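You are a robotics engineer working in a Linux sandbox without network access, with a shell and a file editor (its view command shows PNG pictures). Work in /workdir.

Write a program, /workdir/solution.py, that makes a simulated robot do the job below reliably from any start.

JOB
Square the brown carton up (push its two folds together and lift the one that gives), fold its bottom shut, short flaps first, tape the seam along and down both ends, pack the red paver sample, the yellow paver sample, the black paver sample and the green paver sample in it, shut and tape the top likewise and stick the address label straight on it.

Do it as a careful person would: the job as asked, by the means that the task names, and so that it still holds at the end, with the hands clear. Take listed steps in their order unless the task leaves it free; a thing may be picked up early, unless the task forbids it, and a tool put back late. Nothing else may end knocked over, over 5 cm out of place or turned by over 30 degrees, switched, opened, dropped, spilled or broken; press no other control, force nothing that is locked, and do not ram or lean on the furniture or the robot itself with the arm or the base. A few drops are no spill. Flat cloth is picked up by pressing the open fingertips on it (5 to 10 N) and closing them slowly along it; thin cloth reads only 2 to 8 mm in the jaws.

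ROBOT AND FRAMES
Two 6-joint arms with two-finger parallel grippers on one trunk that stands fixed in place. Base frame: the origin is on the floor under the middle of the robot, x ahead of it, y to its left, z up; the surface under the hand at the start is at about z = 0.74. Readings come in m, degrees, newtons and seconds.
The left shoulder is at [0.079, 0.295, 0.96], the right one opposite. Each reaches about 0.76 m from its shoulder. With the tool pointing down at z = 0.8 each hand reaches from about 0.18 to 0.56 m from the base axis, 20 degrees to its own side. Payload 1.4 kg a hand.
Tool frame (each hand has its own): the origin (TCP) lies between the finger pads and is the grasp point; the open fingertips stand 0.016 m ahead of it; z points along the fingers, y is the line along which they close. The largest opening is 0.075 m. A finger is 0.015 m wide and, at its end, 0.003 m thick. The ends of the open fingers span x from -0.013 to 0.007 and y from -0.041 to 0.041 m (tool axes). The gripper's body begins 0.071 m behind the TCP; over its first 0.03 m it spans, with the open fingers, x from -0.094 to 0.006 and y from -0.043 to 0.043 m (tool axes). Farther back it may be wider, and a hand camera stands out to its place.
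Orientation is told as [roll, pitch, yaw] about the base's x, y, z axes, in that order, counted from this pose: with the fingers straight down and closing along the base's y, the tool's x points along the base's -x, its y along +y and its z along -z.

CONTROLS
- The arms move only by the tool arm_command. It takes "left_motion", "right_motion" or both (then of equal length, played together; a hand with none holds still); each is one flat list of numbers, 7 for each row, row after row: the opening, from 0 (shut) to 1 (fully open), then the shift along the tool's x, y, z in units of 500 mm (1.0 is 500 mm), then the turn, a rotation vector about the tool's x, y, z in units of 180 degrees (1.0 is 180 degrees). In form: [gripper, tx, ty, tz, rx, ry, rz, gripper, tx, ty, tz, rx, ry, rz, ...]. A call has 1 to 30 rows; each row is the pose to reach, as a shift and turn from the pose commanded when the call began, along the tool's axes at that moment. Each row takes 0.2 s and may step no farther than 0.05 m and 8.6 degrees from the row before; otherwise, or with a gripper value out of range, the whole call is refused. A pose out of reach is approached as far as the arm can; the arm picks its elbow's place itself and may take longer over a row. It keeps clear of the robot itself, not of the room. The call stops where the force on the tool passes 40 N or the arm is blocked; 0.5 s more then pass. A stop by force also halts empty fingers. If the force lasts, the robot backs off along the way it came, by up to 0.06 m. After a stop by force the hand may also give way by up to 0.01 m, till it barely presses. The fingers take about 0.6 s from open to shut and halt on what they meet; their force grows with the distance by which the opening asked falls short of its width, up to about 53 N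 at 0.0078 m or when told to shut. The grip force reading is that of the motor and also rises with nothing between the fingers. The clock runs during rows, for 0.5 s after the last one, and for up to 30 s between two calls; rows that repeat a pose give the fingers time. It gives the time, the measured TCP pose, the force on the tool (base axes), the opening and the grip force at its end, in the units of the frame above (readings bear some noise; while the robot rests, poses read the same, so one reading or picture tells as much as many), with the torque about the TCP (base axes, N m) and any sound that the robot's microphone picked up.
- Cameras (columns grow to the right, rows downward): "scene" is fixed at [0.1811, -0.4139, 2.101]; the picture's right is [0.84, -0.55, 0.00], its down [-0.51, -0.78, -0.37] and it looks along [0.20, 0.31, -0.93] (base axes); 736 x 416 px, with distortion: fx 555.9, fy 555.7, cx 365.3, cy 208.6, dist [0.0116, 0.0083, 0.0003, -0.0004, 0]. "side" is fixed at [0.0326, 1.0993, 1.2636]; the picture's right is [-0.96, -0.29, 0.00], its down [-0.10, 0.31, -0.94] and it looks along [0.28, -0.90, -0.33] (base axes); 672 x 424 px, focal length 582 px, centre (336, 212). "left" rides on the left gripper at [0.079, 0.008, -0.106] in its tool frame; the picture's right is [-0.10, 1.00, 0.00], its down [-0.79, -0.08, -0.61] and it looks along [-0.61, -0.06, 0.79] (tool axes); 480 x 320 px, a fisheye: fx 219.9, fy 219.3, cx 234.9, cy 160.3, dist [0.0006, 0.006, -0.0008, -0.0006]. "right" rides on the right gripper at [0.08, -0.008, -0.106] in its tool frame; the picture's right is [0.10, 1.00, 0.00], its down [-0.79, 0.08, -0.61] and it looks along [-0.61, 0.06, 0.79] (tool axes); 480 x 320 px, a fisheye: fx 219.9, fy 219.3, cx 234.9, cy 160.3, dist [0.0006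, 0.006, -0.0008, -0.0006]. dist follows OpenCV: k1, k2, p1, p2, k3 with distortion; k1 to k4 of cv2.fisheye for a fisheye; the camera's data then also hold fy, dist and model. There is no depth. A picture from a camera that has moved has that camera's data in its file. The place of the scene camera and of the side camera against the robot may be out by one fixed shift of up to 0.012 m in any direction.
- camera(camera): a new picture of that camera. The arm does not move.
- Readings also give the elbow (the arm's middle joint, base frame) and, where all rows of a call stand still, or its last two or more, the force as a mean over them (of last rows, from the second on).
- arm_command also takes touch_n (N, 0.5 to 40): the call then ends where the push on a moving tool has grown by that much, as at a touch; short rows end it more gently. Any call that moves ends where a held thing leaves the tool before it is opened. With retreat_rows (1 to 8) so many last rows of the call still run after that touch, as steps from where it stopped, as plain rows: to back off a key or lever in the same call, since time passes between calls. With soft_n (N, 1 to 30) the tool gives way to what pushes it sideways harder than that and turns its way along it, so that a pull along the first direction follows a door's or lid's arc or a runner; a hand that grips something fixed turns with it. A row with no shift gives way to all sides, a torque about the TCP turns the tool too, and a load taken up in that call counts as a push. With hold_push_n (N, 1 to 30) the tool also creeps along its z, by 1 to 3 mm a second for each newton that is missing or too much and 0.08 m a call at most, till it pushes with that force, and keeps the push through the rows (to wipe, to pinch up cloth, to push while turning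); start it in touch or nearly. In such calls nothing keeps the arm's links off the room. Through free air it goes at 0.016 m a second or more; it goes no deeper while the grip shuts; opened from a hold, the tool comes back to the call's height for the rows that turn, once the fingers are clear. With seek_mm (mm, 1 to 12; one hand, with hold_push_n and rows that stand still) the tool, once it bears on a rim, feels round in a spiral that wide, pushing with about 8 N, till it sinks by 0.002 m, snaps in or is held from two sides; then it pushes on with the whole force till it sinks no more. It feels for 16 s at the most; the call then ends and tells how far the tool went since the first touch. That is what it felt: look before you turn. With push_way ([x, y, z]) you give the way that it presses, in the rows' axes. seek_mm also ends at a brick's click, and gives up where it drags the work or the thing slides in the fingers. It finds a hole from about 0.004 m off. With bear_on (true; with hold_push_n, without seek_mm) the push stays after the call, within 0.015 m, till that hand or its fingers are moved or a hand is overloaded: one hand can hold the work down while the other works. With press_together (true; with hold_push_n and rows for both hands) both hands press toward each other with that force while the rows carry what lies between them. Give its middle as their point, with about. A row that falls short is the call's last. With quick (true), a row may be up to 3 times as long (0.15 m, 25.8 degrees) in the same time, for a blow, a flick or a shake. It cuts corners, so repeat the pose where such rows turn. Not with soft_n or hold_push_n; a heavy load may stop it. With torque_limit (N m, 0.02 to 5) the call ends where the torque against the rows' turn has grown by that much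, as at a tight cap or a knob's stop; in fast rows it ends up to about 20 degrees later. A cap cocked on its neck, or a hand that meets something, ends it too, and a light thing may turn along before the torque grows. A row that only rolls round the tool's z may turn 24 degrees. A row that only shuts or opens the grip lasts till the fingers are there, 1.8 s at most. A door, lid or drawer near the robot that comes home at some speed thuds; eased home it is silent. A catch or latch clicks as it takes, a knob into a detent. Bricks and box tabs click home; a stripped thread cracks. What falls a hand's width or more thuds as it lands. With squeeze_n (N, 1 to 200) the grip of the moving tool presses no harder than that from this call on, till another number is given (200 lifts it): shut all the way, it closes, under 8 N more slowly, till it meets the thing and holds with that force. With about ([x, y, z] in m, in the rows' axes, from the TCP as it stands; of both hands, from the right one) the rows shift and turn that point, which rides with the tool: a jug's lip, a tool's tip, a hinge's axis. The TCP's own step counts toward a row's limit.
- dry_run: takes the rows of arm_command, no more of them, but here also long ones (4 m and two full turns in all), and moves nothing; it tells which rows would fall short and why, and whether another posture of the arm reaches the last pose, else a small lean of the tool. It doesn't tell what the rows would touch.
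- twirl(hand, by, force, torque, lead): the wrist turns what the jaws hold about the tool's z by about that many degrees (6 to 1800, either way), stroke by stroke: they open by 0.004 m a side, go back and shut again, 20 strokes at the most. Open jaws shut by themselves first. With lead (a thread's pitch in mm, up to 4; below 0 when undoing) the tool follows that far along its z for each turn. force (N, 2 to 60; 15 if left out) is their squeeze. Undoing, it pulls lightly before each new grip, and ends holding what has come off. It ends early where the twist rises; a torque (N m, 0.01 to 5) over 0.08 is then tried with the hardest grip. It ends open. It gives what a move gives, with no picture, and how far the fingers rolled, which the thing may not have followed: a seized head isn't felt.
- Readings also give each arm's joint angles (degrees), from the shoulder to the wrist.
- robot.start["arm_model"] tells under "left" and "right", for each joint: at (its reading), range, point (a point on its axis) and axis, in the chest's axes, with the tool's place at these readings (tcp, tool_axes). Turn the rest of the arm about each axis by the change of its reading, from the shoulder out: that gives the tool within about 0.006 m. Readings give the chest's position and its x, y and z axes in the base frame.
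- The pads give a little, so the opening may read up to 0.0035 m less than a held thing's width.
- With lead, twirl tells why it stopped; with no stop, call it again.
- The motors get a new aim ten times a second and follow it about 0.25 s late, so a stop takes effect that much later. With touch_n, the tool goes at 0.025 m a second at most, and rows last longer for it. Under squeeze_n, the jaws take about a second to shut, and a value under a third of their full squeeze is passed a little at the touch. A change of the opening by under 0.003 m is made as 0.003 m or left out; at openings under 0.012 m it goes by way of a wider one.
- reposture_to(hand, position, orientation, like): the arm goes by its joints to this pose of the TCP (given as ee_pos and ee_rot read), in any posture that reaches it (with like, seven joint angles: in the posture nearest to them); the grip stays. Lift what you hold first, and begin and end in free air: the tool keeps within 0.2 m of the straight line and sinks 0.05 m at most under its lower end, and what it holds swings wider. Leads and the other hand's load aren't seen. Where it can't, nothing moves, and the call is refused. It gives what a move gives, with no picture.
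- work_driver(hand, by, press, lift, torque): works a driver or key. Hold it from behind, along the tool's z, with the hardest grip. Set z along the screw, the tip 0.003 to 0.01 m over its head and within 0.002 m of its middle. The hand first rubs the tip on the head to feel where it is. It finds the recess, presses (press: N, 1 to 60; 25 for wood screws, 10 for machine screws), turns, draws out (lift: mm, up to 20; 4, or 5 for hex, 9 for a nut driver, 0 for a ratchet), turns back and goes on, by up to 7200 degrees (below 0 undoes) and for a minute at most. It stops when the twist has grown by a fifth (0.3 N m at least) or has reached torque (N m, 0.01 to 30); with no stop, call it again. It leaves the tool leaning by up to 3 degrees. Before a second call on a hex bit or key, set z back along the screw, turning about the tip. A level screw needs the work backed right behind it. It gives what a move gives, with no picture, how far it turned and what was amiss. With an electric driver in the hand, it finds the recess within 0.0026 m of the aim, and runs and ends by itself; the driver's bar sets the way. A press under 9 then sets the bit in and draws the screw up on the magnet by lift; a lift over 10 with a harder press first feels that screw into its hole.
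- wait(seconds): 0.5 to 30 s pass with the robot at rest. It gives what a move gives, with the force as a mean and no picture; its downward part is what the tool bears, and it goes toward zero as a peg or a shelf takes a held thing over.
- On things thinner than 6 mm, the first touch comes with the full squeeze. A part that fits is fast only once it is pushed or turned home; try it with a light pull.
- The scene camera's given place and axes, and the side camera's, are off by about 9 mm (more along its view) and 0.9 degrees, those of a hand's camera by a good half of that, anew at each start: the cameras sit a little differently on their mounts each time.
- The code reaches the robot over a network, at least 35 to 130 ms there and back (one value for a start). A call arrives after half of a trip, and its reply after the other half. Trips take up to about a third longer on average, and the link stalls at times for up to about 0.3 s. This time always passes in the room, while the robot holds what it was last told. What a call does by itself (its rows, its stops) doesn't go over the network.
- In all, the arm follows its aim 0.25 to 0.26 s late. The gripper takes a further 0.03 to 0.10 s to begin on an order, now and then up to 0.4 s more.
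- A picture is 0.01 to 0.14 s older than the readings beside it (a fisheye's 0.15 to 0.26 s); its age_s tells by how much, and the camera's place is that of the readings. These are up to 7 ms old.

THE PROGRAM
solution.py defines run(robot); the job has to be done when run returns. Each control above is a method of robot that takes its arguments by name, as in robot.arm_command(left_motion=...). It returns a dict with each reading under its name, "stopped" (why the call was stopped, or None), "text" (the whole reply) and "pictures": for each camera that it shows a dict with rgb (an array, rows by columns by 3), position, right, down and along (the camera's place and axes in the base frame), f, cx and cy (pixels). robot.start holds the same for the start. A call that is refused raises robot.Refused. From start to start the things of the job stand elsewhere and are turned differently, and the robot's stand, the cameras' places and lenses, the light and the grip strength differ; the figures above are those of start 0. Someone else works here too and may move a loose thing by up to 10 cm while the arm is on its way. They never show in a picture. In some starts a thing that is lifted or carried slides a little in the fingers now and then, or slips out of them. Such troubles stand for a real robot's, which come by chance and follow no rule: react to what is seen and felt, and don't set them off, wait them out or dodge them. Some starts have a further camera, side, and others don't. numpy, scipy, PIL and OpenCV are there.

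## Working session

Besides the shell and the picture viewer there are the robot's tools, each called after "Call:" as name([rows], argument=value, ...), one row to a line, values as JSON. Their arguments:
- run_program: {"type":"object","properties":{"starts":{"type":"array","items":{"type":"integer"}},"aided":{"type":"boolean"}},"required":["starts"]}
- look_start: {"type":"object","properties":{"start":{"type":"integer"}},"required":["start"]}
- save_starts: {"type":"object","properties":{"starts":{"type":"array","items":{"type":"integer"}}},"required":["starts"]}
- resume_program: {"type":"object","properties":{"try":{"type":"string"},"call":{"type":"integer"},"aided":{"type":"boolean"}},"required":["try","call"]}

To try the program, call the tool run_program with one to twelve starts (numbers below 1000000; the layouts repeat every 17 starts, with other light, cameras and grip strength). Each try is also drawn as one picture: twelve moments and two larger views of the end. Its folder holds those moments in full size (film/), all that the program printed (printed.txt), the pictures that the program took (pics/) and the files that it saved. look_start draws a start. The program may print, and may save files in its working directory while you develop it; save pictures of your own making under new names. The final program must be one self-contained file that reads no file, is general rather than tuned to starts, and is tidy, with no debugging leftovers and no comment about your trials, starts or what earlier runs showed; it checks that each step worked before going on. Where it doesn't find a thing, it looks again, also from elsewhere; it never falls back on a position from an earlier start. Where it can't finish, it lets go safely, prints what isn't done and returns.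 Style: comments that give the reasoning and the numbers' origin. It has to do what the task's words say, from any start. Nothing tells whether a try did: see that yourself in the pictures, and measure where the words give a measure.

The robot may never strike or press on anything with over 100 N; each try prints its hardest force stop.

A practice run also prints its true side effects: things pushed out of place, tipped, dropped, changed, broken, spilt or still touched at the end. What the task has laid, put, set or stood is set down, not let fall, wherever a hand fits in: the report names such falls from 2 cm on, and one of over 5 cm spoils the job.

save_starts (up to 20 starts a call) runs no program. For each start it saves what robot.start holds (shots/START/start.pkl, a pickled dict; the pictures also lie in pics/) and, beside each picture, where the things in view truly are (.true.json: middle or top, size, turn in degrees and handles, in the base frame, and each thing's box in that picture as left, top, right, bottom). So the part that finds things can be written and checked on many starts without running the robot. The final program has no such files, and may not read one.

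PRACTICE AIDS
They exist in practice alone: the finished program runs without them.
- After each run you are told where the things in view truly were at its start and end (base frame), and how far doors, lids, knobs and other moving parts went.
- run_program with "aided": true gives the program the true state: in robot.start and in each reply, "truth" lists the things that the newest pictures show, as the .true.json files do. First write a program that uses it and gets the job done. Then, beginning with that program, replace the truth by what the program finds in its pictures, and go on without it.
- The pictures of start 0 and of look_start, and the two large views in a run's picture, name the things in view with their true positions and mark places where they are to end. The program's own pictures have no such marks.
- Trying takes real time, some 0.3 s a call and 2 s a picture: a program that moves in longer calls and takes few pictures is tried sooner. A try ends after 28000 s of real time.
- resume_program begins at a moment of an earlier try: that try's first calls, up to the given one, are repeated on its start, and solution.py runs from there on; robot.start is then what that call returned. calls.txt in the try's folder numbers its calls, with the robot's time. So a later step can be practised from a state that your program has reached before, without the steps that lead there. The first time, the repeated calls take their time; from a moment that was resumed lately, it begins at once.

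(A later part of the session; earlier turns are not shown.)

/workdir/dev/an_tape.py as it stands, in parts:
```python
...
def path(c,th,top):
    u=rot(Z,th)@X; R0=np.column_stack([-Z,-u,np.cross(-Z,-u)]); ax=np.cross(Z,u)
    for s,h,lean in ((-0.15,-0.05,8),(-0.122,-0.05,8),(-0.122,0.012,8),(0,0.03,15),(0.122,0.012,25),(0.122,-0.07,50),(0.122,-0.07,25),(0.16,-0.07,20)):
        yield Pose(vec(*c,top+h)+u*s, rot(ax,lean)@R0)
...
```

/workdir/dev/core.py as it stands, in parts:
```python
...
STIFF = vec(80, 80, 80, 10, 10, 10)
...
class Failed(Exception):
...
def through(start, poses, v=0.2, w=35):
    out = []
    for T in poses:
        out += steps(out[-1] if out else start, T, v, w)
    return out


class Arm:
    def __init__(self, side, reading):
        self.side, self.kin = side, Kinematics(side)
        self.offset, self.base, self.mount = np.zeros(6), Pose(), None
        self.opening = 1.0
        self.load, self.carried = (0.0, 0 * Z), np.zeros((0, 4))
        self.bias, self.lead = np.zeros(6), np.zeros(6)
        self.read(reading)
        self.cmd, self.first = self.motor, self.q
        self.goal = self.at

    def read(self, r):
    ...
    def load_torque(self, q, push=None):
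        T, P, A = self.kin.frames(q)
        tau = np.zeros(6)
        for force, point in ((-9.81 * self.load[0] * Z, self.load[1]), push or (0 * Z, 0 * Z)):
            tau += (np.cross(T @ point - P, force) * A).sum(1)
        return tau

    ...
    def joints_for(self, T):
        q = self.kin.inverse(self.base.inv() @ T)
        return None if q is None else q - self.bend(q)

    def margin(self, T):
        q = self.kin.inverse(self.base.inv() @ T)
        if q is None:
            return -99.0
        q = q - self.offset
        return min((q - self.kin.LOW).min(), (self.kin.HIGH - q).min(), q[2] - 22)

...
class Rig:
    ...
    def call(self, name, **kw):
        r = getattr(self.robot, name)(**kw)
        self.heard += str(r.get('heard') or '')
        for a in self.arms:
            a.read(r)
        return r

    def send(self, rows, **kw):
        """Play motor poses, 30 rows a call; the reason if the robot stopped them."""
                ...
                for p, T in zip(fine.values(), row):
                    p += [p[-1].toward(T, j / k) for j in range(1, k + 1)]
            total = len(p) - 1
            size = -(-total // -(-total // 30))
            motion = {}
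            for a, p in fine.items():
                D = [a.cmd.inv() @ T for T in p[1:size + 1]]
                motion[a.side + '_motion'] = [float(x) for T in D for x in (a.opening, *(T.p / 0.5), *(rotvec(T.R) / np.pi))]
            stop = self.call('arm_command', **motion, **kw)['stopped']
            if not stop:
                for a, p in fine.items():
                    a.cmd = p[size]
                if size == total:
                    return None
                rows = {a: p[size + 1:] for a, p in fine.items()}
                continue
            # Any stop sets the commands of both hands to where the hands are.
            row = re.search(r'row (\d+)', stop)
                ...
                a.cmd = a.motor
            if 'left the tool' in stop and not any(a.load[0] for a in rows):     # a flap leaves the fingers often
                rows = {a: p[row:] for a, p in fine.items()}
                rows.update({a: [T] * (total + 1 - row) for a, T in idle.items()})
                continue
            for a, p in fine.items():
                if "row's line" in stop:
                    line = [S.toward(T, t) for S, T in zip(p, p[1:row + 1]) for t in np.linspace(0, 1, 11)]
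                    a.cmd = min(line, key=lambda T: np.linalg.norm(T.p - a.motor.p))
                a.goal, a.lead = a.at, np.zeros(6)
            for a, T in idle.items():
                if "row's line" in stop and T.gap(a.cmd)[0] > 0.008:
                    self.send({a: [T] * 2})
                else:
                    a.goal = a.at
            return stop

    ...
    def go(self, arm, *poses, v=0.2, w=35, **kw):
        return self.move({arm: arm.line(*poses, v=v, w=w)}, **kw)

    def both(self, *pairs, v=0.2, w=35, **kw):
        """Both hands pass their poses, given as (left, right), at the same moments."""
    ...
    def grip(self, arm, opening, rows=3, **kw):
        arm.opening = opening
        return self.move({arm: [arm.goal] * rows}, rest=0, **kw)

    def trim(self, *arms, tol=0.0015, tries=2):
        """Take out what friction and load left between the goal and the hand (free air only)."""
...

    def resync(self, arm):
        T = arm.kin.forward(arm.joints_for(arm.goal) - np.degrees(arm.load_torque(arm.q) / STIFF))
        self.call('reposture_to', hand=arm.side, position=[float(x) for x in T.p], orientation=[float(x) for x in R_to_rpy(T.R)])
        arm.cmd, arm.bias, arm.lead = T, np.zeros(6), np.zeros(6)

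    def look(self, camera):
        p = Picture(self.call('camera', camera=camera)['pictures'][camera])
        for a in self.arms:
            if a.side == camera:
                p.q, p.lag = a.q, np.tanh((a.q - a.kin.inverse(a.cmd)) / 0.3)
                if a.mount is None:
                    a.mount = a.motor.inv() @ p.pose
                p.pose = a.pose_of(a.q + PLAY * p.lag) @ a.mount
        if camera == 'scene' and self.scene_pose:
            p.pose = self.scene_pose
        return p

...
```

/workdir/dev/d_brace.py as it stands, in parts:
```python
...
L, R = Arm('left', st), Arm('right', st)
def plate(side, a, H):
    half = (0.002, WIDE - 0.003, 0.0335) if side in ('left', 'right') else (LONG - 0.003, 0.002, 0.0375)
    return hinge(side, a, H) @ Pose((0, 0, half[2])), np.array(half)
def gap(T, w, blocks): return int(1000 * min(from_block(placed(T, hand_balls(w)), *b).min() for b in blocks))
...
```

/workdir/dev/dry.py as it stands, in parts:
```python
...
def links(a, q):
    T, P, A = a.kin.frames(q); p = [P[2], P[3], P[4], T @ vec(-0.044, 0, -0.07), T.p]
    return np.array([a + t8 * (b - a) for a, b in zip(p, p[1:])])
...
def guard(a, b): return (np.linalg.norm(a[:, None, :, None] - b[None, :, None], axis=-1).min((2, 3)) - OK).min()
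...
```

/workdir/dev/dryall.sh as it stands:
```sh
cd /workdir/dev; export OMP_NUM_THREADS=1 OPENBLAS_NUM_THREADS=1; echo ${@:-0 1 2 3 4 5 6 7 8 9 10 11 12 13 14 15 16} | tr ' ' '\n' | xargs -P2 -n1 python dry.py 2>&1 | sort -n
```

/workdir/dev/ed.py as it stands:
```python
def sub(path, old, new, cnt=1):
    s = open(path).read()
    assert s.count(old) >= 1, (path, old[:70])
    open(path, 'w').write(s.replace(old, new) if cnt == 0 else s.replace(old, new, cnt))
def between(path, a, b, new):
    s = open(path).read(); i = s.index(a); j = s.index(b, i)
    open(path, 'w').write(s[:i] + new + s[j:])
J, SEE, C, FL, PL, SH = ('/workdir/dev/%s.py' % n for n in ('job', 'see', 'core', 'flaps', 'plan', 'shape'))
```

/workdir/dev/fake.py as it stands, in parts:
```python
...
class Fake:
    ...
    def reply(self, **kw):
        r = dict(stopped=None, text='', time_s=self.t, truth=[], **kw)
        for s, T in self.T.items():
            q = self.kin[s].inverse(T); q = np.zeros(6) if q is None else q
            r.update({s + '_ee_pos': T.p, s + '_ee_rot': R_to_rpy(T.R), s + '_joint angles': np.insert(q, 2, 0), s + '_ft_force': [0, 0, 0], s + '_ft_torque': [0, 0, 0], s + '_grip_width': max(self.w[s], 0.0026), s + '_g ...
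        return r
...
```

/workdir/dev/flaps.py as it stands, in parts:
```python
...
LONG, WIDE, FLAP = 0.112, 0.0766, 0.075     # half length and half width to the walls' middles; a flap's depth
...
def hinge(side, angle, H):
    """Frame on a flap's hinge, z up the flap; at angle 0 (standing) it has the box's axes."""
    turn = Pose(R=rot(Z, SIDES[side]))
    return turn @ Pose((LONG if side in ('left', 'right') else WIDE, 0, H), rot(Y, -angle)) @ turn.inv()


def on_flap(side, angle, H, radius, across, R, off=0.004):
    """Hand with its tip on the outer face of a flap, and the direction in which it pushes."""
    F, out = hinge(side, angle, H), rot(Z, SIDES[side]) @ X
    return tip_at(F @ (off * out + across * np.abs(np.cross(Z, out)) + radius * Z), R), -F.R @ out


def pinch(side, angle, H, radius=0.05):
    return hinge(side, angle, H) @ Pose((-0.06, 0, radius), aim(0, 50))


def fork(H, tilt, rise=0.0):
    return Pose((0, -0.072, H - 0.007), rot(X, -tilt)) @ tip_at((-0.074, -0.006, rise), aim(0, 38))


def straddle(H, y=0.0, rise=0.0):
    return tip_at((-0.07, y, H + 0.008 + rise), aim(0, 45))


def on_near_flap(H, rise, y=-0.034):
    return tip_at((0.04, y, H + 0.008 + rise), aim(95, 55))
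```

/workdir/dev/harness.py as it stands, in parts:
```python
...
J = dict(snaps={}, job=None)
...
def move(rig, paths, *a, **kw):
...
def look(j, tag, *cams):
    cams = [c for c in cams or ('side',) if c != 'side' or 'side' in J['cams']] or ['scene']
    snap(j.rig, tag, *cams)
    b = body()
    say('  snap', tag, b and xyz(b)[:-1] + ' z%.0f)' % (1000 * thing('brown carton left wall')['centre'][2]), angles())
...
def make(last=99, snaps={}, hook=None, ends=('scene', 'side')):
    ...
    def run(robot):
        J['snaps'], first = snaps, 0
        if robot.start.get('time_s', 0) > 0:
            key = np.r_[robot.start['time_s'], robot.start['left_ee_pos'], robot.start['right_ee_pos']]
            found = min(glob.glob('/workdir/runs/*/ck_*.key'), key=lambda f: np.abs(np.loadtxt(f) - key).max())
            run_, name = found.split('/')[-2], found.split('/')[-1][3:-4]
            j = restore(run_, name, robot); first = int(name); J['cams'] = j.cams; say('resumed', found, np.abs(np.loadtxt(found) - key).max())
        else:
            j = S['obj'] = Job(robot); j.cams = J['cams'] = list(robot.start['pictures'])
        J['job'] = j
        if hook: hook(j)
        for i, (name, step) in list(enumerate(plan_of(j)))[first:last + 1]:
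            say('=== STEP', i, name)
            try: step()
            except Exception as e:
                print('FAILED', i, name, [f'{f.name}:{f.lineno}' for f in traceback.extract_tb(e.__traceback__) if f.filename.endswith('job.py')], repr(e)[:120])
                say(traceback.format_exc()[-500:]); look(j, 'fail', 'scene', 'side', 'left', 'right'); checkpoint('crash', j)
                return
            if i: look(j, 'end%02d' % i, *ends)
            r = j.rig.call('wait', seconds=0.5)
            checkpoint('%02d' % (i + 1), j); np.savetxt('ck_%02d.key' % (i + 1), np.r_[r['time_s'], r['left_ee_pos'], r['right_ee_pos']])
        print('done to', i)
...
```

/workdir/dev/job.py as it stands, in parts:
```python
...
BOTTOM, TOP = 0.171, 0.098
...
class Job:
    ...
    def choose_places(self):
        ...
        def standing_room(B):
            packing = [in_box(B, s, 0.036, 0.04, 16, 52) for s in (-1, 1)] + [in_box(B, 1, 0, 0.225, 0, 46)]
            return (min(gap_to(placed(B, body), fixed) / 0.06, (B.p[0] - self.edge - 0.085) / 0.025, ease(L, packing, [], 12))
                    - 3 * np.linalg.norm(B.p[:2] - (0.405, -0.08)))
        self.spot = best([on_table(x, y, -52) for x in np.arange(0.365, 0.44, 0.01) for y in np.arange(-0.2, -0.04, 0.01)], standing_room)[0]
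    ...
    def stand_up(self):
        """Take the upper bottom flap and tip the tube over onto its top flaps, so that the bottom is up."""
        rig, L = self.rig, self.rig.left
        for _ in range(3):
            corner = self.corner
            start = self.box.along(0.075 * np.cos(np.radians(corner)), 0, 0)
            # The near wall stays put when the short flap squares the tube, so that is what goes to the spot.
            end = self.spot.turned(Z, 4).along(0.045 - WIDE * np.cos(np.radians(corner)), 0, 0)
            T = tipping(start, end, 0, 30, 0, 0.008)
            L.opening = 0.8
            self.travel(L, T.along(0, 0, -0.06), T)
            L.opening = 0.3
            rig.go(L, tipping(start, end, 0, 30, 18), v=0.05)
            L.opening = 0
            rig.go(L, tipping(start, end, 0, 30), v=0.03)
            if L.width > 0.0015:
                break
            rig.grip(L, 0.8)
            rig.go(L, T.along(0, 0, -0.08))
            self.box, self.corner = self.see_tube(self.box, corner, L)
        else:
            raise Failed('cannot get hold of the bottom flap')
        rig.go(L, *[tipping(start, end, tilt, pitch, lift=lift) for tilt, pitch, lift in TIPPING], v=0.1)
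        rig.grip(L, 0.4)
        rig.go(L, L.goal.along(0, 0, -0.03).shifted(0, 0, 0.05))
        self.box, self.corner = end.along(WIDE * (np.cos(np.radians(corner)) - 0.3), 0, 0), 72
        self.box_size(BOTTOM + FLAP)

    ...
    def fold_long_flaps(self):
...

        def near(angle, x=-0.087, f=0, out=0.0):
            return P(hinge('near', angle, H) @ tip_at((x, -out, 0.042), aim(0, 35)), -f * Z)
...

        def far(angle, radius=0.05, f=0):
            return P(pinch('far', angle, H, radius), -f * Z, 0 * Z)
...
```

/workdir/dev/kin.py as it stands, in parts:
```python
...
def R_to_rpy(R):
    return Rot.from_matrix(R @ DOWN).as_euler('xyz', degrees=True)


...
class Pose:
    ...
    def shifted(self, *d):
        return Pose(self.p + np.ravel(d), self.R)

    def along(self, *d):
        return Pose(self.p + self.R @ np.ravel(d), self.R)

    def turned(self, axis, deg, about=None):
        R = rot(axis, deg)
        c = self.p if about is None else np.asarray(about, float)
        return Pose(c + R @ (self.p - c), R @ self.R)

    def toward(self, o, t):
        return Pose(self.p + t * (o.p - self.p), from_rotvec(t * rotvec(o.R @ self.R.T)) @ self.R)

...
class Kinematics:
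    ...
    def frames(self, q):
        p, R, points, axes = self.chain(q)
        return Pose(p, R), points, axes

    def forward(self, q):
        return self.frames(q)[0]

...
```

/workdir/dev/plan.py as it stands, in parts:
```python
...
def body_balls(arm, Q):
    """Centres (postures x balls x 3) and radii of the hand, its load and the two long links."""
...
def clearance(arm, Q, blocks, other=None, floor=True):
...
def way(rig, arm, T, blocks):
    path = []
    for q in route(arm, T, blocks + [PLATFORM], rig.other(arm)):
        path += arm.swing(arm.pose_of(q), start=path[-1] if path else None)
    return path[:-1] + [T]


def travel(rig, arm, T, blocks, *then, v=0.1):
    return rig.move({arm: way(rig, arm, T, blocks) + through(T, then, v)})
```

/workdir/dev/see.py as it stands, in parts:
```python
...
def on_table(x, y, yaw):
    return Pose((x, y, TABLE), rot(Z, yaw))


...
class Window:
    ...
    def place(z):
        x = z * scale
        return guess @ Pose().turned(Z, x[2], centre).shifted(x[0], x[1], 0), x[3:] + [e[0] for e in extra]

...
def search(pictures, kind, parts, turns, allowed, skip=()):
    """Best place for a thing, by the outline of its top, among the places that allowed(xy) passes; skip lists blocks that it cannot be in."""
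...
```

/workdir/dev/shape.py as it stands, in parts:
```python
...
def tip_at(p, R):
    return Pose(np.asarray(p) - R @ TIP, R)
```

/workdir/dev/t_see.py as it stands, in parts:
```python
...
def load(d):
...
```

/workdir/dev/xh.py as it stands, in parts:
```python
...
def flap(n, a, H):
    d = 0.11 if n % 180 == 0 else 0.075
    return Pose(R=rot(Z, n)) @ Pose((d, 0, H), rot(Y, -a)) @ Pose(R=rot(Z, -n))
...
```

```bash
cd /workdir; for r in runs/062_*; do python - "$r" <<'EOF'
import sys, pickle, glob, re
sys.path.insert(0,'/workdir/dev')
r=sys.argv[1]
try:
    import job
    from job import yaw_of
    j=pickle.load(open(r+'/ck_04.pkl','rb'))[1]
    L=[l for l in open(r+'/log.txt') if 'FIT see_box' in l]
    print(r[-7:], j.spot.p[:2].round(3), 'edge %.3f'%j.edge, [re.search(r'got (\(.*?\) \[.*?\])',l).group(1) for l in L[:2]])
except Exception as e: pass
EOF
done; grep "FIT see_box" runs/066_start40/log.txt | cut -c1-120
```

```text
start36 [ 0.405 -0.08 ] edge 0.268 ['(0.406 -0.073 -48) [-6. 70.]', '(0.385 -0.048 -48) [ 0. 90.]']
start40 [ 0.425 -0.08 ] edge 0.312 ['(0.431 -0.078 -47) [-6. 69.]', '(0.406 -0.050 -47) [-2. 90.]']
[141|203]   FIT see_box:153 guess (0.432 -0.087 -48) got (0.433 -0.076 -48) [-4. 70.] share 0.98 true (0.439 -0.079 -47)
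[168|234]   FIT see_box:153 guess (0.419 -0.054 -48) got (0.419 -0.059 -48) [-7. 90.] share 0.98 true (0.426 -0.058 -47)
[195|256]   FIT see_box:153 guess (0.419 -0.059 -48) got (0.421 -0.057 -49) [-6. 90.] share 0.99 true (0.427 -0.056 -49)
[226|291]   FIT see_box:153 guess (0.421 -0.057 -49) got (0.426 -0.008 -53) [-5. 90.] share 0.97 true (0.430 -0.010 -52)
```

```bash
cd /workdir/dev; cat > d_fork.py <<'EOF'
exec(open('d_brace.py').read().split('for az, dip, roll in')[0])
from dry import links, guard
boxes = [on_table(x, y, yaw) for x, y, yaw in ((0.38, -0.12, -54), (0.41, -0.10, -52), (0.435, -0.11, -52), (0.38, -0.08, -50))]
for Rm in ((95, 55, 0), (95, 35, 0), (110, 35, 0), (110, 40, 0), (120, 40, 0), (120, 40, 20), (120, 40, -20), (130, 45, -30), (130, 45, 30), (110, 30, 0)):
    A = aim(*Rm); out = []
    for H in (BOTTOM, TOP):
        P = [on_flap('near', a, H, 0.052, 0.045, A)[0] for a in (42, 65, 90)]; P += [P[0].shifted(0, 0, 0.04), P[2].along(0, 0, -0.07)]
        out.append([int(min(R.margin(B @ T) for T in P)) for B in boxes])
        out.append(int(1000 * min(clearance(R, [R.joints_for(B @ T)], [PLATFORM])[0] for T in P for B in boxes)))
        out.append(int(1000 * min(guard(links(L, L.joints_for(B @ S)), links(R, R.joints_for(B @ T))) for B in boxes for S, T in ((fork(H, 48), P[0]), (pinch('far', 70, H), P[2]), (straddle(H), P[2])))))
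    print(Rm, 'nx', [round(float(A[:, 0] @ on_flap('near', a, H, 0.05, 0, A)[1]), 2) for a in (42, 55, 90)], out, 'flap', [gap(on_flap('near', a, H, 0.052, 0.045, A)[0], 0, [plate('near', a, H)]) for a in (42, 90)])
EOF
python d_fork.py
```

```text
(95, 55, 0) nx [-0.22, 0.0, 0.57] [[42, 43, 42, 43], 56, 12, [40, 48, 53, 44], 56, 11] flap [0, 0]
(95, 35, 0) nx [0.12, 0.34, 0.82] [[29, 35, 39, 31], 52, 12, [16, 23, 28, 19], 40, 11] flap [0, 0]
(110, 35, 0) nx [0.15, 0.36, 0.82] [[36, 43, 42, 39], 55, 23, [27, 34, 40, 29], 56, 22] flap [0, 0]
(110, 40, 0) nx [0.06, 0.28, 0.77] [[40, 48, 47, 43], 55, 20, [31, 39, 45, 34], 56, 20] flap [0, 0]
(120, 40, 0) nx [0.1, 0.31, 0.77] [[41, 42, 41, 43], 56, 26, [37, 42, 41, 40], 55, 26] flap [0, 0]
(120, 40, 20) nx [-0.03, 0.19, 0.72] [[41, 41, 41, 42], 56, 35, [40, 41, 41, 42], 54, 35] flap [0, -1]
(120, 40, -20) nx [0.22, 0.39, 0.72] [[37, 40, 37, 42], 56, 15, [34, 40, 37, 37], 55, 15] flap [0, -1]
(130, 45, -30) nx [0.3, 0.42, 0.61] [[13, 16, 13, 18], 56, 14, [13, 16, 13, 18], 55, 14] flap [-1, -1]
(130, 45, 30) nx [-0.18, 0.05, 0.61] [[28, 29, 25, 31], 54, 35, [43, 44, 41, 44], 53, 35] flap [-1, -1]
(110, 30, 0) nx [0.23, 0.44, 0.87] [[31, 38, 37, 34], 55, 25, [23, 29, 36, 24], 55, 24] flap [0, 0]
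```

```bash
cd /workdir/dev; cat > /tmp/e1.py <<'EOF'
import sys; sys.path.insert(0,'/workdir/dev')
from ed import *
between(J, "        def near(angle, x=-0.087, f=0, out=0.0):", "        def far(angle, radius=0.05, f=0):", '''        def near(angle, f=0, off=0.004):
            """A flat hand meets the flap with the tip's rough corner, so it can press straight down and leave the light box in place."""
            return P(on_flap('near', angle, H, 0.052, 0.045, aim(115, 32, -5), off)[0], (0, 0.15 * f, -f))
        R.opening = 0.85
        rig.go(R, hold(85, 0.045, 0), hold(85, 0.045, 0).shifted(0, 0, 0.03), P(tip_at((0.085, 0.02, H + 0.1), aim(115, 45, 6))), v=0.12)
        R.opening = 0
        rig.go(R, near(42).shifted(0, 0, 0.06), near(42, off=0.025), v=0.12)
        rig.trim(R)
        rig.go(R, near(42), near(48, 6), v=0.04)
        # The least rub would drag the box, so the left hand's outer finger moves well off before that hand leaves.
        L.opening = 0.4
        rig.go(L, P(fork(H, 48, 0.004).along(0, -0.008, 0), -2 * Z), P(fork(H, 48, 0.025).along(0, -0.008, 0)), P(fork(H, 48, 0.037).along(0, -0.008, -0.07)), v=0.06)
        rig.go(R, near(60, 7), near(75, 8), near(90, 11), near(92, 13), v=0.04)
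        if R.miss > 0.018:
            raise Failed('the near flap does not go down')

''')
sub(J, "self.spot.turned(Z, 4).along(0.045 - WIDE", "self.spot.along(0.03 - WIDE")
sub(J, "B.p[:2] - (0.405, -0.08)", "B.p[:2] - (0.405, -0.115)")
between(FL, "\n\ndef on_near_flap", "55))\n", "")
s = open(FL).read().replace("aim(0, 45))\n55))\n", "aim(0, 45))\n"); open(FL, 'w').write(s)
EOF
python /tmp/e1.py; tail -5 flaps.py; grep -n "out of reach" -r ../runs/020_start9/trace.txt | cut -c1-60;  grep -E "^(5[0-3]|7[89]|80) " ../runs/020_start9/calls.txt; grep -E "^(4[6-9]|50) " ../runs/062_start44/calls.txt;  grep -E "^(46|47|48) " ../runs/062_start44/trace.txt | cut -c1-250; grep -E "^\[(4[5-9]|5[01])\|" ../runs/062_start44/log.txt | cut -c1-220
```

```text
    return Pose((0, -0.072, H - 0.007), rot(X, -tilt)) @ tip_at((-0.074, -0.006, rise), aim(0, 38))


def straddle(H, y=0.0, rise=0.0):
    return tip_at((-0.07, y, H + 0.008 + rise), aim(0, 45))
2:51 arm_command {} time_s: 90.5; left_ee_pos: [0.3897, -0.0
30:79 arm_command {} time_s: 144.8; left_ee_pos: [0.389, -0.
50 88.8 s arm_command
51 90.5 s arm_command
52 92.1 s arm_command
53 94.1 s arm_command
78 144.0 s arm_command
79 144.8 s arm_command
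80 147.2 s arm_command
46 84.0 s arm_command
47 91.4 s arm_command
48 92.1 s arm_command
49 92.9 s arm_command
50 93.7 s arm_command
46 arm_command {} time_s: 84.0; left_ee_pos: [0.4124, 0.1267, 0.82]; left_ee_rot: [-6.8, -43.5, -67.0]; left_ft_force: [0.5, 0.1, -2.7]; left_ft_torque: [0.06, 0.03, -0.04]; left_grip_width: 0.0448; left_grasp_force: 60.2; left_joint angles: [15.0, 2
47 arm_command {} time_s: 91.4; left_ee_pos: [0.2946, 0.2011, 0.8237]; left_ee_rot: [-1.4, -36.5, 34.1]; left_ft_force: [2.1, 0.6, -0.6]; left_ft_torque: [-0.04, 0.13, -0.07]; left_grip_width: 0.0448; left_grasp_force: 60.4; left_joint angles: [36.1,
48 arm_command {} time_s: 92.1; left_ee_pos: [0.295, 0.2015, 0.8239]; left_ee_rot: [-1.5, -36.7, 34.4]; left_ft_force: [0.6, 0.7, -1.2]; left_ft_torque: [-0.05, 0.15, -0.11]; left_grip_width: 0.0448; left_grasp_force: 60.5; left_joint angles: [36.1, 
[45|82] take:240 l e[2 0 4] F[-1  0  1] w44.8  
[46|84] take:245 l e[-2  0 -3] F[ 0  0 -3] w44.8  
[47|91] ODD arm_command ["left hand out of reach, approached as far as the arm can: row 19 (row 19: the arm would meet the robot's body; short by 0.02 m and 6.0 degrees)"]
[47|91] put:262 l e[  9 -15   5] F[ 2  1 -1] w44.8  
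[48|92] ODD arm_command ["left hand out of reach, approached as far as the arm can: row 1 (row 1: the arm would meet the robot's body; short by 0.022 m and 6.0 degrees)"]
[48|92] put:263 l e[ 10 -15   5] F[ 1  1 -1] w44.8  
[49|93] ODD arm_command ["left hand out of reach, approached as far as the arm can: row 1 (row 1: the arm would meet the robot's body; short by 0.023 m and 6.0 degrees)"]
[49|93] put:263 l e[  9 -15   5] F[2 2 0] w44.8  
[50|94] ODD arm_command ["left hand out of reach, approached as far as the arm can: row 1 (row 1: the arm would meet the robot's body; short by 0.016 m and 2.0 degrees)"]
[50|94] put:264 l e[-16 -33  64] F[2 1 0] w44.8  
[51|95] put:265 l e[ -8 -50  60] F[-4 -1  0] w63.7  
```

```bash
cd /workdir/dev; cat > an_body.py <<'EOF'
import re, glob, pickle
from job import *
st = pickle.load(open('/workdir/shots/9/start.pkl', 'rb'))
A = {s: Arm(s, st) for s in ('left', 'right')}
for a in A.values(): a.opening = 0.5
np.set_printoptions(linewidth=200, precision=3, suppress=True)
ok = []
for f in sorted(glob.glob('/workdir/runs/*/trace.txt')):
    for l in open(f):
        for s in A:
            try: q = np.array(eval(re.search(s + r'_joint angles: (\[.*?\])', l).group(1)))[[0, 1, 3, 4, 5, 6]]
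            except Exception: continue
            C, r = body_balls(A[s], q); C = C[0]; T, P, _ = A[s].kin.frames(q)
            if "robot's body" in l and s == 'left': print(q, 'P3', P[3], 'P4', P[4], 'cam', T @ vec(0.083, 0, -0.112), 'plat', clearance(A[s], [q], [PLATFORM], floor=False))
            else: ok.append((f.split('/')[-2], l.split()[0], s, P[3], P[4], T @ vec(0.083, 0, -0.112)))
for k in (3, 4, 5):
    print(k); [print('  ', o[:3], o[k]) for o in sorted([o for o in ok if abs(o[k][1]) < 0.25], key=lambda o: o[k][0])[:40:8]]
EOF
python an_body.py
```

```text
[ 36.1  -0.9 146.8  18.5 123.4  65. ] P3 [0.224 0.18  1.055] P4 [0.24  0.169 0.983] cam [0.183 0.128 0.864] plat [-0.007]
[ 36.1  -0.9 146.8  18.5 123.6  65.3] P3 [0.224 0.18  1.055] P4 [0.24  0.169 0.983] cam [0.183 0.128 0.864] plat [-0.007]
[ 36.1  -0.9 146.9  18.5 123.6  65.3] P3 [0.224 0.181 1.054] P4 [0.24  0.169 0.983] cam [0.183 0.129 0.864] plat [-0.007]
[ 36.1  -0.9 146.9  18.5 123.6  65.3] P3 [0.224 0.181 1.054] P4 [0.24  0.169 0.983] cam [0.183 0.129 0.864] plat [-0.007]
3
   ('057_start9', '464', 'right') [0.056 0.05  1.061]
   ('044_start9', '237', 'right') [0.089 0.077 1.115]
   ('056_start9', '456', 'right') [ 0.094 -0.015  1.056]
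   ('057_start9', '457', 'right') [ 0.095 -0.018  1.041]
   ('062_start42', '223', 'left') [0.109 0.182 1.028]
4
   ('057_start9', '464', 'right') [0.056 0.111 1.019]
   ('044_start9', '237', 'right') [0.094 0.139 1.076]
   ('056_start9', '456', 'right') [0.102 0.05  1.021]
   ('057_start9', '457', 'right') [0.103 0.048 1.007]
   ('044_start9', '233', 'right') [0.124 0.094 1.162]
5
   ('057_start9', '464', 'right') [0.12  0.037 0.921]
   ('057_start9', '460', 'right') [ 0.155 -0.011  0.919]
   ('055_start9', '448', 'right') [ 0.161 -0.014  1.041]
   ('056_start9', '453', 'right') [ 0.168 -0.029  0.943]
   ('057_start9', '453', 'right') [ 0.17  -0.03   0.941]
```

View /workdir/start0/pics/000_side.png

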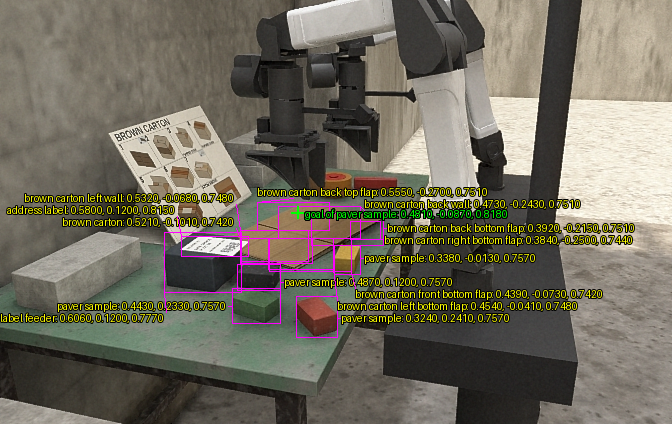

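```bash
cd /workdir/dev; cat > /tmp/e1.py <<'EOF'
import sys; sys.path.insert(0,'/workdir/dev')
from ed import *
sub(C, '''            stop = self.call('arm_command', **motion, **kw)['stopped']
''', '''            reply = self.call('arm_command', **motion, **kw)
            stop, short = reply['stopped'], re.search(r'(left|right) hand out of reach.*?row (\\d+).*?short by ([\\d.]+) m', reply['text'])
            if short and not stop:      # such a row is the call's last, and its command ends somewhere on its way
                row = int(short.group(2))
                for a, p in fine.items():
                    left_over = float(short.group(3)) / (p[row].gap(p[row - 1])[0] + 1e-6) * (a.side == short.group(1))
                    a.cmd, a.goal, a.lead, a.unsure = p[row].toward(p[row - 1], min(left_over, 1)), a.at, np.zeros(6), True
                return short.group(0)
''')
sub(C, "a.cmd = min(line, key=lambda T: np.linalg.norm(T.p - a.motor.p))", "a.cmd, a.unsure = min(line, key=lambda T: np.linalg.norm(T.p - a.motor.p)), True")
sub(C, "        self.cmd, self.first = self.motor, self.q\n", "        self.cmd, self.first, self.unsure = self.motor, self.q, True\n")
between(C, "    def resync(self, arm):", "    def look(self, camera):", '''    def resync(self, arm):
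        """Commands are relative; where the last one is not known exactly, an absolute one (in free air) makes it known."""
        if not arm.unsure:
            return
        q = arm.joints_for(arm.goal) - np.degrees(arm.load_torque(arm.q) / STIFF)
        T = arm.kin.forward(q)
        try:
            self.call('reposture_to', hand=arm.side, position=T.p.tolist(), orientation=[float(x) for x in R_to_rpy(T.R)], like=np.insert(q, 2, 0).tolist())
        except self.robot.Refused:
            return
        arm.cmd, arm.bias, arm.lead, arm.unsure = T, np.zeros(6), np.zeros(6), False

''')
sub(PL, '''    return rig.move({arm: way(rig, arm, T, blocks) + through(T, then, v)})''', '''    path = way(rig, arm, T, blocks)
    if not arm.unsure:
        return rig.move({arm: path + through(T, then, v)})
    stop = rig.move({arm: path})
    rig.resync(arm)
    return stop or (rig.go(arm, *then, v=v) if then else None)''')
sub('harness.py', "        J['job'] = j\n", "        J['job'] = j\n        for a in j.rig.arms: a.unsure = getattr(a, 'unsure', False)\n")
EOF
python /tmp/e1.py; cat fake.py | sed -n 1,47p; timeout 500 bash dryall.sh 6 9 2>&1 | tail -12
```

```text
"""A robot that follows its commands perfectly: catches crashes, bad margins and arm-to-arm clashes before a real run."""
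import sys, os, pickle, importlib.util; sys.path.insert(0, '/workdir/dev')
from plan import *
import dbg
class Fake:
    class Refused(Exception): pass
    def __init__(self, start=None):
        self.start = start or {}; self.t = 0; self.T = {}; self.w = {'left': 0.075, 'right': 0.075}; self.rig = None; self.log = []
        self.kin = {s: Kinematics(s) for s in ('left', 'right')}
        self.pic = pickle.load(open('/workdir/shots/9/start.pkl', 'rb'))['pictures']
        if start:
            for s in self.kin: self.T[s] = Pose(start[s + '_ee_pos'], rpy_to_R(start[s + '_ee_rot']))
    def reply(self, **kw):
        r = dict(stopped=None, text='', time_s=self.t, truth=[], **kw)
        for s, T in self.T.items():
            q = self.kin[s].inverse(T); q = np.zeros(6) if q is None else q
            r.update({s + '_ee_pos': T.p, s + '_ee_rot': R_to_rpy(T.R), s + '_joint angles': np.insert(q, 2, 0), s + '_ft_force': [0, 0, 0], s + '_ft_torque': [0, 0, 0], s + '_grip_width': max(self.w[s], 0.0026), s + '_grasp_force': 0})
        return r
    def sync(self):
        obj = dbg.S.get('obj'); self.rig = obj if hasattr(obj, 'arms') else getattr(obj, 'rig', self.rig)
        if not self.T: self.T = {a.side: a.cmd for a in self.rig.arms}
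    def arm_command(self, **kw):
        self.sync(); rows = {}
        for s in self.kin:
            if s + '_motion' in kw:
                m = np.reshape(kw[s + '_motion'], (-1, 7)); rows[s] = [self.T[s] @ Pose(r[1:4] * 0.5, from_rotvec(r[4:] * np.pi)) for r in m]
                self.w[s] = m[-1, 0] * 0.075
        n = len(m); mg = {s: int(min(self.kin[s].margin(T) for T in p)) for s, p in rows.items()}; gap = 1
        for i in range(n):
            for s in rows: self.T[s] = rows[s][i]
            if self.rig and i % 2 == 0:
                b = [body_balls(a, self.kin[a.side].inverse(self.T[a.side])) for a in self.rig.arms if self.kin[a.side].inverse(self.T[a.side]) is not None]
                if len(b) == 2: gap = min(gap, between(*[np.c_[C[0], r] for C, r in b]))
        self.t += 0.2 * n + 0.6
        f = sys._getframe(1)
        while f and os.path.basename(f.f_code.co_filename) in ('core.py', 'plan.py', 'dbg.py', 'fake.py'): f = f.f_back
        self.log.append((f'{f.f_code.co_name}:{f.f_lineno}', mg, round(float(gap), 3), round(self.t)))
        return self.reply()
    def camera(self, camera): self.sync(); return self.reply(pictures={camera: self.pic.get(camera, self.pic['scene'])})
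    def wait(self, seconds): self.t += seconds; return self.reply()
    def reposture_to(self, hand, position, orientation): self.T[hand] = Pose(position, rpy_to_R(orientation)); return self.reply()
if __name__ == '__main__':
    os.makedirs('/tmp/fake', exist_ok=True); os.chdir('/tmp/fake'); os.system('rm -f /tmp/fake/*')
    spec = importlib.util.spec_from_file_location('sol', '/workdir/solution.py'); m = importlib.util.module_from_spec(spec); spec.loader.exec_module(m)
    f = Fake(); m.run(f)
    print([l for l in f.log if min(l[1].values()) < 12 or l[2] < 0.03], 'calls', len(f.log), 't', round(f.t))
    print(os.popen('grep -A14 Traceback log.txt').read())
    ~~~~~~~~~~^^^^^
    ~~~~~~~~~~^^^^^
  File "/workdir/dev/core.py", line 165, in call
  File "/workdir/dev/core.py", line 165, in call
  File "/workdir/dev/core.py", line 272, in resync
  File "/workdir/dev/core.py", line 272, in resync
  File "/workdir/dev/plan.py", line 86, in travel
  File "/workdir/dev/plan.py", line 86, in travel
TypeError: Fake.reposture_to() got an unexpected keyword argument 'like'
TypeError: Fake.reposture_to() got an unexpected keyword argument 'like'
6 (0.43 -0.11 -52) (0.47 -0.15 -80) (0.54 -0.54 40) t 8 cpu 1 puts 0 nudges 0 slides 0  , self.blocks(*skip), *then, v=v):
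9 (0.41 -0.12 -52) (0.45 -0.09 -70) (0.42 -0.45 55) t 9 cpu 1 puts 0 nudges 0 slides 0  , self.blocks(*skip), *then, v=v):
```

```bash
cd /workdir/dev; sed -i 's/def reposture_to(self, hand, position, orientation)/def reposture_to(self, hand, position, orientation, like=None)/' fake.py; timeout 500 bash dryall.sh 6 9 2>&1 | tail -12
cat > ../solution.py <<'EOF'
import sys; sys.path.insert(0, '/workdir/dev')
import harness
run = harness.make(last=99, snaps={k: ('scene',) for k in ('fold_long', 'turn_over')})
EOF
```

```text
6 (0.43 -0.11 -52) (0.47 -0.15 -80) (0.54 -0.54 40) t 658 cpu 22 puts 4 nudges 0 slides 5 tape:755fix=8 
9 (0.41 -0.12 -52) (0.45 -0.09 -70) (0.42 -0.45 55) t 681 cpu 26 puts 5 nudges 0 slides 5 take:261fix=6 tape:749fix=2 tape:751fix=0 tape:755fix=3 
```

```bash
cd /workdir; sed -i 's/last=99/last=5/' solution.py
```

```text
(no output)
```

Call:
resume_program(try="066_start40", call=191, aided=true)

```text
start 40: the program ran to its end; ended at 283 s after 30 calls; force stops 0; side effects: sample carton left bottom is still touched; sample carton front bottom is still touched; picture: runs/070_start40/film.png
truly, at the start (base frame, m): brown carton middle [0.504, -0.159, 0.742], turned -110.0 degrees; paver sample middle [0.539, 0.232, 0.757], turned 59.0 degrees; brown carton inside top [0.464, -0.144, 0.818], turned -110.0 degrees; paver sample middle [0.411, 0.155, 0.757], turned -96.0 degrees; paver sample middle [0.396, 0.244, 0.757], turned 97.0 degrees; paver sample middle [0.548, 0.123, 0.757], turned 46.0 degrees; address label middle [0.693, 0.14, 0.815], turned -77.0 degrees; brown carton left bottom flap middle [0.439, -0.097, 0.748], turned to 0.0 degrees (shut 90.0, open 0.0); brown carton front bottom flap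 middle [0.423, -0.129, 0.742], turned to 0.0 degrees (shut 90.0, open 0.0); brown carton back bottom flap middle [0.371, -0.27, 0.751], turned to 0.0 degrees (shut 90.0, open 0.0); brown carton right bottom flap middle [0.362, -0.304, 0.744], turned to -0.0 degrees (shut 90.0, open 0.0); brown carton left wall middle [0.516, -0.126, 0.748], turned to 2.0 degrees (shut 90.0, open 0.0); brown carton back wall middle [0.452, -0.3, 0.751], turned to 178.0 degrees (shut 90.0, open 0.0); label feeder middle [0.718, 0.146, 0.777], turned -77.0 degrees; brown carton left top flap middle [0.593, -0.155, 0.748], turned to 0.0 degrees (shut 90.0, open 0.0); brown carton front top flap middle [0.585, -0.189, 0.742], turned to 0.0 degrees (shut 90.0, open 0.0)
truly, at the end (base frame, m): brown carton middle [0.361, -0.037, 0.901], turned -51.0 degrees; paver sample middle [0.539, 0.232, 0.757], turned 59.0 degrees; brown carton inside top [0.427, 0.017, 0.921], turned -51.0 degrees; paver sample middle [0.411, 0.155, 0.757], turned -96.0 degrees; paver sample middle [0.396, 0.244, 0.757], turned 97.0 degrees; paver sample middle [0.548, 0.123, 0.757], turned 46.0 degrees; address label middle [0.693, 0.14, 0.815], turned -77.0 degrees; brown carton front bottom flap middle [0.389, -0.014, 0.978], turned to 21.0 degrees (shut 90.0, open 0.0); brown carton left bottom flap middle [0.382, 0.074, 0.925], turned to 87.0 degrees (shut 90.0, open 0.0); brown carton right top flap middle [0.472, -0.091, 0.801], turned to -0.0 degrees (shut 90.0, open 0.0); brown carton left wall middle [0.348, 0.096, 0.88], turned to 89.3 degrees (shut 90.0, open 0.0); brown carton front top flap middle [0.342, -0.052, 0.819], turned to -1.4 degrees (shut 90.0, open 0.0); brown carton right wall middle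 [0.49, -0.077, 0.88], turned to 89.3 degrees (shut 90.0, open 0.0); brown carton right bottom flap middle [0.477, -0.039, 0.929], turned to 80.7 degrees (shut 90.0, open 0.0); brown carton left top flap middle [0.331, 0.082, 0.801], turned to 0.0 degrees (shut 90.0, open 0.0); brown carton back bottom flap middle [0.498, 0.073, 0.941], turned to -5.8 degrees (shut 90.0, open 0.0)
truly, parts that move: brown carton left bottom flap turns from 90 (shut) to 0 (open) degrees: 0 at the start, 0 to 104.9 on the way, 87 at the end; brown carton front bottom flap turns from 90 (shut) to 0 (open) degrees: 0 at the start, -0.5 to 43.4 on the way, 21 at the end; brown carton back bottom flap turns from 90 (shut) to 0 (open) degrees: 0 at the start, -5.8 to 0 on the way, -5.8 at the end; brown carton right bottom flap turns from 90 (shut) to 0 (open) degrees: -0 at the start, -0 to 115.7 on the way, 80.7 at the end; brown carton left wall turns from 90 (shut) to 0 (open) degrees: 2 at the start, 2 to 89.3 on the way, 89.3 at the end; brown carton back wall turns from 90 (shut) to 0 (open) degrees: 178 at the start, 90.7 to 178 on the way, 90.8 at the end; brown carton left top flap turns from 90 (shut) to 0 (open) degrees: 0 at the start, 0 to 0 on the way, 0 at the end; brown carton front top flap turns from 90 (shut) to 0 (open) degrees: 0 at the start, -1.4 to 0.4 on the way, -1.4 at the end
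FAILED 5 fold the bottom shut long ['fold_long_flaps:689'] Failed('the near flap does not go down')
```

```bash
cd /workdir; python dev/show.py 0 G:671 | cut -c1-170
```

```text
/workdir/runs/070_start40
[191|0] resumed /workdir/runs/066_start40/ck_05.key 0.00019999999999997797
[191|0] === STEP 5 fold the bottom shut long
[192|256] G:664 l e[6 2 1] F[2 1 0] w33.9 r e[3 -4 -11] F[2 4 3] w46.4 | .427 -.056 -49 z864 lw89 rbf116 lbf57 Kbf-6
[195|256] FIT see_box:153 guess (.419 -.059 -48) got (.420 -.057 -49) [-6. 9.] share .99 true (.427 -.056 -49) ([.368, -.106, .864], -48.0,
[196|259] G:666 l e[3 -2 4] F[-1 0 -1] w33.9 r e[3 -4 -11] F[3 3 4] w46.4 | .427 -.056 -49 z864 lw89 rbf116 lbf57 Kbf-6
[198|260] G:667 l e[4 -1 4] F[0 0 0] w13.0 r e[3 -4 -11] F[3 4 4] w46.4 | .427 -.057 -48 z864 lw89 rbf116 lbf57 Kbf-6
[200|263] G:668 l e[3 -3 6] F[-4 -1 8] w13.0 r e[3 -4 -11] F[3 3 4] w46.4 | .427 -.057 -48 z864 lw89 rbf116 lbf100 Kbf-6
[202|267] G:671 l e[3 2 1] F[-2 0 7] w12.8 r e[3 -4 -11] F[3 3 3] w46.1 | .427 -.056 -49 z864 lw89 rbf116 lbf105 fbf42 Kbf-6
[204|270] G:679 l e[3 2 1] F[-2 0 9] w12.8 r e[-3 2 3] F[0 1 -1] w64.1 | .427 -.056 -49 z864 lw89 rbf86 lbf105 fbf42 Kbf-6
[206|272] G:681 l e[3 2 1] F[-1 0 9] w12.8 r e[-4 0 0] F[1 1 0] | .427 -.056 -49 z864 lw89 rbf86 lbf105 fbf42 Kbf-6
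[208|274] G:682 l e[3 2 1] F[-2 -1 8] w12.8 r e[-3 0 0] F[1 1 -1] | .427 -.056 -49 z864 lw89 rbf86 lbf105 fbf42 Kbf-6
[210|275] G:682 l e[3 2 1] F[-2 0 7] w12.8 r e[-3 -1 -1] F[1 2 -1] | .427 -.056 -49 z864 lw89 rbf86 lbf105 fbf42 Kbf-6
[212|277] G:683 l e[4 4 1] F[-1 -1 7] w12.2 r e[-3 -5 1] F[0 -2 8] | .429 -.055 -48 z864 lw89 rbf86 lbf105 fbf43 Kbf-6
[214|280] G:686 l e[3 0 -3] F[0 -1 -2] w30.2 r e[-2 -13 -16] F[-1 -1 2] | .419 .010 -51 z880 lw89 rbf81 lbf87 fbf21 Kbf-6
[216|283] G:687 r e[-9 -43 -56] F[-2 -1 0] | .419 .010 -51 z880 lw89 rbf81 lbf87 fbf21 Kbf-6 | .419 .010 -51 z880 lw89 rbf81 lbf87 fbf21 Kbf-6
[221|283] end real 125
```

```bash
cd /workdir/dev; cat > /tmp/e1.py <<'EOF'
import sys; sys.path.insert(0,'/workdir/dev')
from ed import *
between(J, "        def near(angle, f=0, off=0.004):", "        def far(angle, radius=0.05, f=0):", '''        def near(angle, x=-0.087, f=0, out=0.0):
            return P(hinge('near', angle, H) @ tip_at((x, -out, 0.042), aim(0, 35)), -f * Z)

        def on_near(angle, f=0, off=0.004):
            """A flat hand meets the flap with the tip's rough corner, so it can press straight down and leave the light box in place."""
            return P(on_flap('near', angle, H, 0.052, 0.045, aim(112, 42), off)[0], (0, 0.1 * f, -f))
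        R.opening = 0.85
        rig.go(R, hold(85, 0.045, 0), hold(85, 0.045, 0).shifted(0, 0, 0.03), P(tip_at((0.085, 0.02, H + 0.1), aim(115, 45, 6))), v=0.12)
        R.opening = 0
        rig.go(L, P(fork(H, 57, 0.004), -9 * Z), w=15)
        rig.go(L, P(fork(H, 65, 0.008), -10 * Z), w=15)
        rig.go(L, P(fork(H, 72, 0.012), -10 * Z), w=15)
        # The least rub would lift the light box, so the jaws open wide before they go up the flap.
        rig.go(L, P(fork(H, 48), -7 * Z), P(fork(H, 36), -4 * Z), w=25)
        L.opening = 0.6
        rig.go(L, P(fork(H, 36, 0.004).along(0, -0.015, 0), -2 * Z), near(32, out=0.008), near(30), v=0.05)
        rig.grip(L, 0)
        rig.go(L, near(33, f=7), near(70, f=8), w=18)
        rig.go(R, on_near(60).shifted(0, 0, 0.06), on_near(66, off=0.022), v=0.12)
        rig.trim(R)
        rig.both((near(70, f=8), on_near(66)), (near(70, f=1), on_near(72, 7)), v=0.04)
        L.opening = 0.25
        rig.go(L, near(70, out=0.003), near(70, -0.135, out=0.003), near(55, -0.145).shifted(0, 0, 0.04), v=0.05)
        rig.go(R, on_near(82, 10), on_near(92, 13), v=0.04)
        if R.miss > 0.018:
            raise Failed('the near flap does not go down')

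''')
EOF
python /tmp/e1.py;  timeout 500 bash dryall.sh 6 2>&1 | tail -12
```

```text
6 (0.43 -0.11 -52) (0.47 -0.15 -80) (0.54 -0.54 40) t 686 cpu 22 puts 4 nudges 0 slides 5 tape:766fix=8 
```

Call:
resume_program(try="066_start40", call=191, aided=true)

```text
start 40: the program ran to its end; ended at 324 s after 65 calls; force stops 0; side effects: sample carton back bottom is still touched; sample carton front bottom is still touched; picture: runs/071_start40/film.png
truly, at the start (base frame, m): brown carton middle [0.504, -0.159, 0.742], turned -110.0 degrees; paver sample middle [0.539, 0.232, 0.757], turned 59.0 degrees; brown carton inside top [0.464, -0.144, 0.818], turned -110.0 degrees; paver sample middle [0.411, 0.155, 0.757], turned -96.0 degrees; paver sample middle [0.396, 0.244, 0.757], turned 97.0 degrees; paver sample middle [0.548, 0.123, 0.757], turned 46.0 degrees; address label middle [0.693, 0.14, 0.815], turned -77.0 degrees; brown carton left bottom flap middle [0.439, -0.097, 0.748], turned to 0.0 degrees (shut 90.0, open 0.0); brown carton front bottom flap middle [0.423, -0.129, 0.742], turned to 0.0 degrees (shut 90.0, open 0.0); brown carton back bottom flap middle [0.371, -0.27, 0.751], turned to 0.0 degrees (shut 90.0, open 0.0); brown carton right bottom flap middle [0.362, -0.304, 0.744], turned to -0.0 degrees (shut 90.0, open 0.0); brown carton left wall middle [0.516, -0.126, 0.748], turned to 2.0 degrees (shut 90.0, open 0.0); brown carton back wall middle [0.452, -0.3, 0.751], turned to 178.0 degrees (shut 90.0, open 0.0); label feeder middle [0.718, 0.146, 0.777], turned -77.0 degrees; brown carton left top flap middle [0.593, -0.155, 0.748], turned to 0.0 degrees (shut 90.0, open 0.0); brown carton front top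 flap middle [0.585, -0.189, 0.742], turned to 0.0 degrees (shut 90.0, open 0.0)
truly, at the end (base frame, m): brown carton middle [0.364, -0.088, 0.864], turned -50.0 degrees; paver sample middle [0.539, 0.232, 0.757], turned 59.0 degrees; brown carton inside top [0.423, -0.038, 0.906], turned -50.0 degrees; paver sample middle [0.411, 0.155, 0.757], turned -96.0 degrees; paver sample middle [0.396, 0.244, 0.757], turned 97.0 degrees; paver sample middle [0.548, 0.123, 0.757], turned 46.0 degrees; address label middle [0.693, 0.14, 0.815], turned -77.0 degrees; brown carton left bottom flap middle [0.376, 0.017, 0.908], turned to 90.0 degrees (shut 90.0, open 0.0); brown carton left wall middle [0.352, 0.047, 0.864], turned to 89.4 degrees (shut 90.0, open 0.0); brown carton back bottom flap middle [0.454, -0.015, 0.913], turned to 89.0 degrees (shut 90.0, open 0.0); brown carton front bottom flap middle [0.394, -0.063, 0.912], turned to 90.3 degrees (shut 90.0, open 0.0); brown carton right bottom flap middle [0.471, -0.095, 0.908], turned to 90.0 degrees (shut 90.0, open 0.0); brown carton back wall middle [0.483, 0.01, 0.864], turned to 90.6 degrees (shut 90.0, open 0.0); brown carton right wall middle [0.495, -0.125, 0.864], turned to 89.4 degrees (shut 90.0, open 0.0); brown carton left top flap middle [0.352, 0.047, 0.781], turned to 0.0 degrees (shut 90.0, open 0.0); brown carton back top flap middle [0.484, 0.011, 0.778], turned to -2.6 degrees (shut 90.0, open 0.0)
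truly, parts that move: brown carton left bottom flap turns from 90 (shut) to 0 (open) degrees: 0 at the start, 0 to 105.8 on the way, 90 at the end; brown carton front bottom flap turns from 90 (shut) to 0 (open) degrees: 0 at the start, -0.5 to 90.3 on the way, 90.3 at the end; brown carton back bottom flap turns from 90 (shut) to 0 (open) degrees: 0 at the start, -5.8 to 89 on the way, 89 at the end; brown carton right bottom flap turns from 90 (shut) to 0 (open) degrees: -0 at the start, -0 to 115.7 on the way, 90 at the end; brown carton left wall turns from 90 (shut) to 0 (open) degrees: 2 at the start, 2 to 92.4 on the way, 89.4 at the end; brown carton back wall turns from 90 (shut) to 0 (open) degrees: 178 at the start, 87.6 to 178 on the way, 90.6 at the end; brown carton left top flap turns from 90 (shut) to 0 (open) degrees: 0 at the start, 0 to 0 on the way, 0 at the end; brown carton front top flap turns from 90 (shut) to 0 (open) degrees: 0 at the start, -1.8 to 1.5 on the way, -0.7 at the end
done to 5
```

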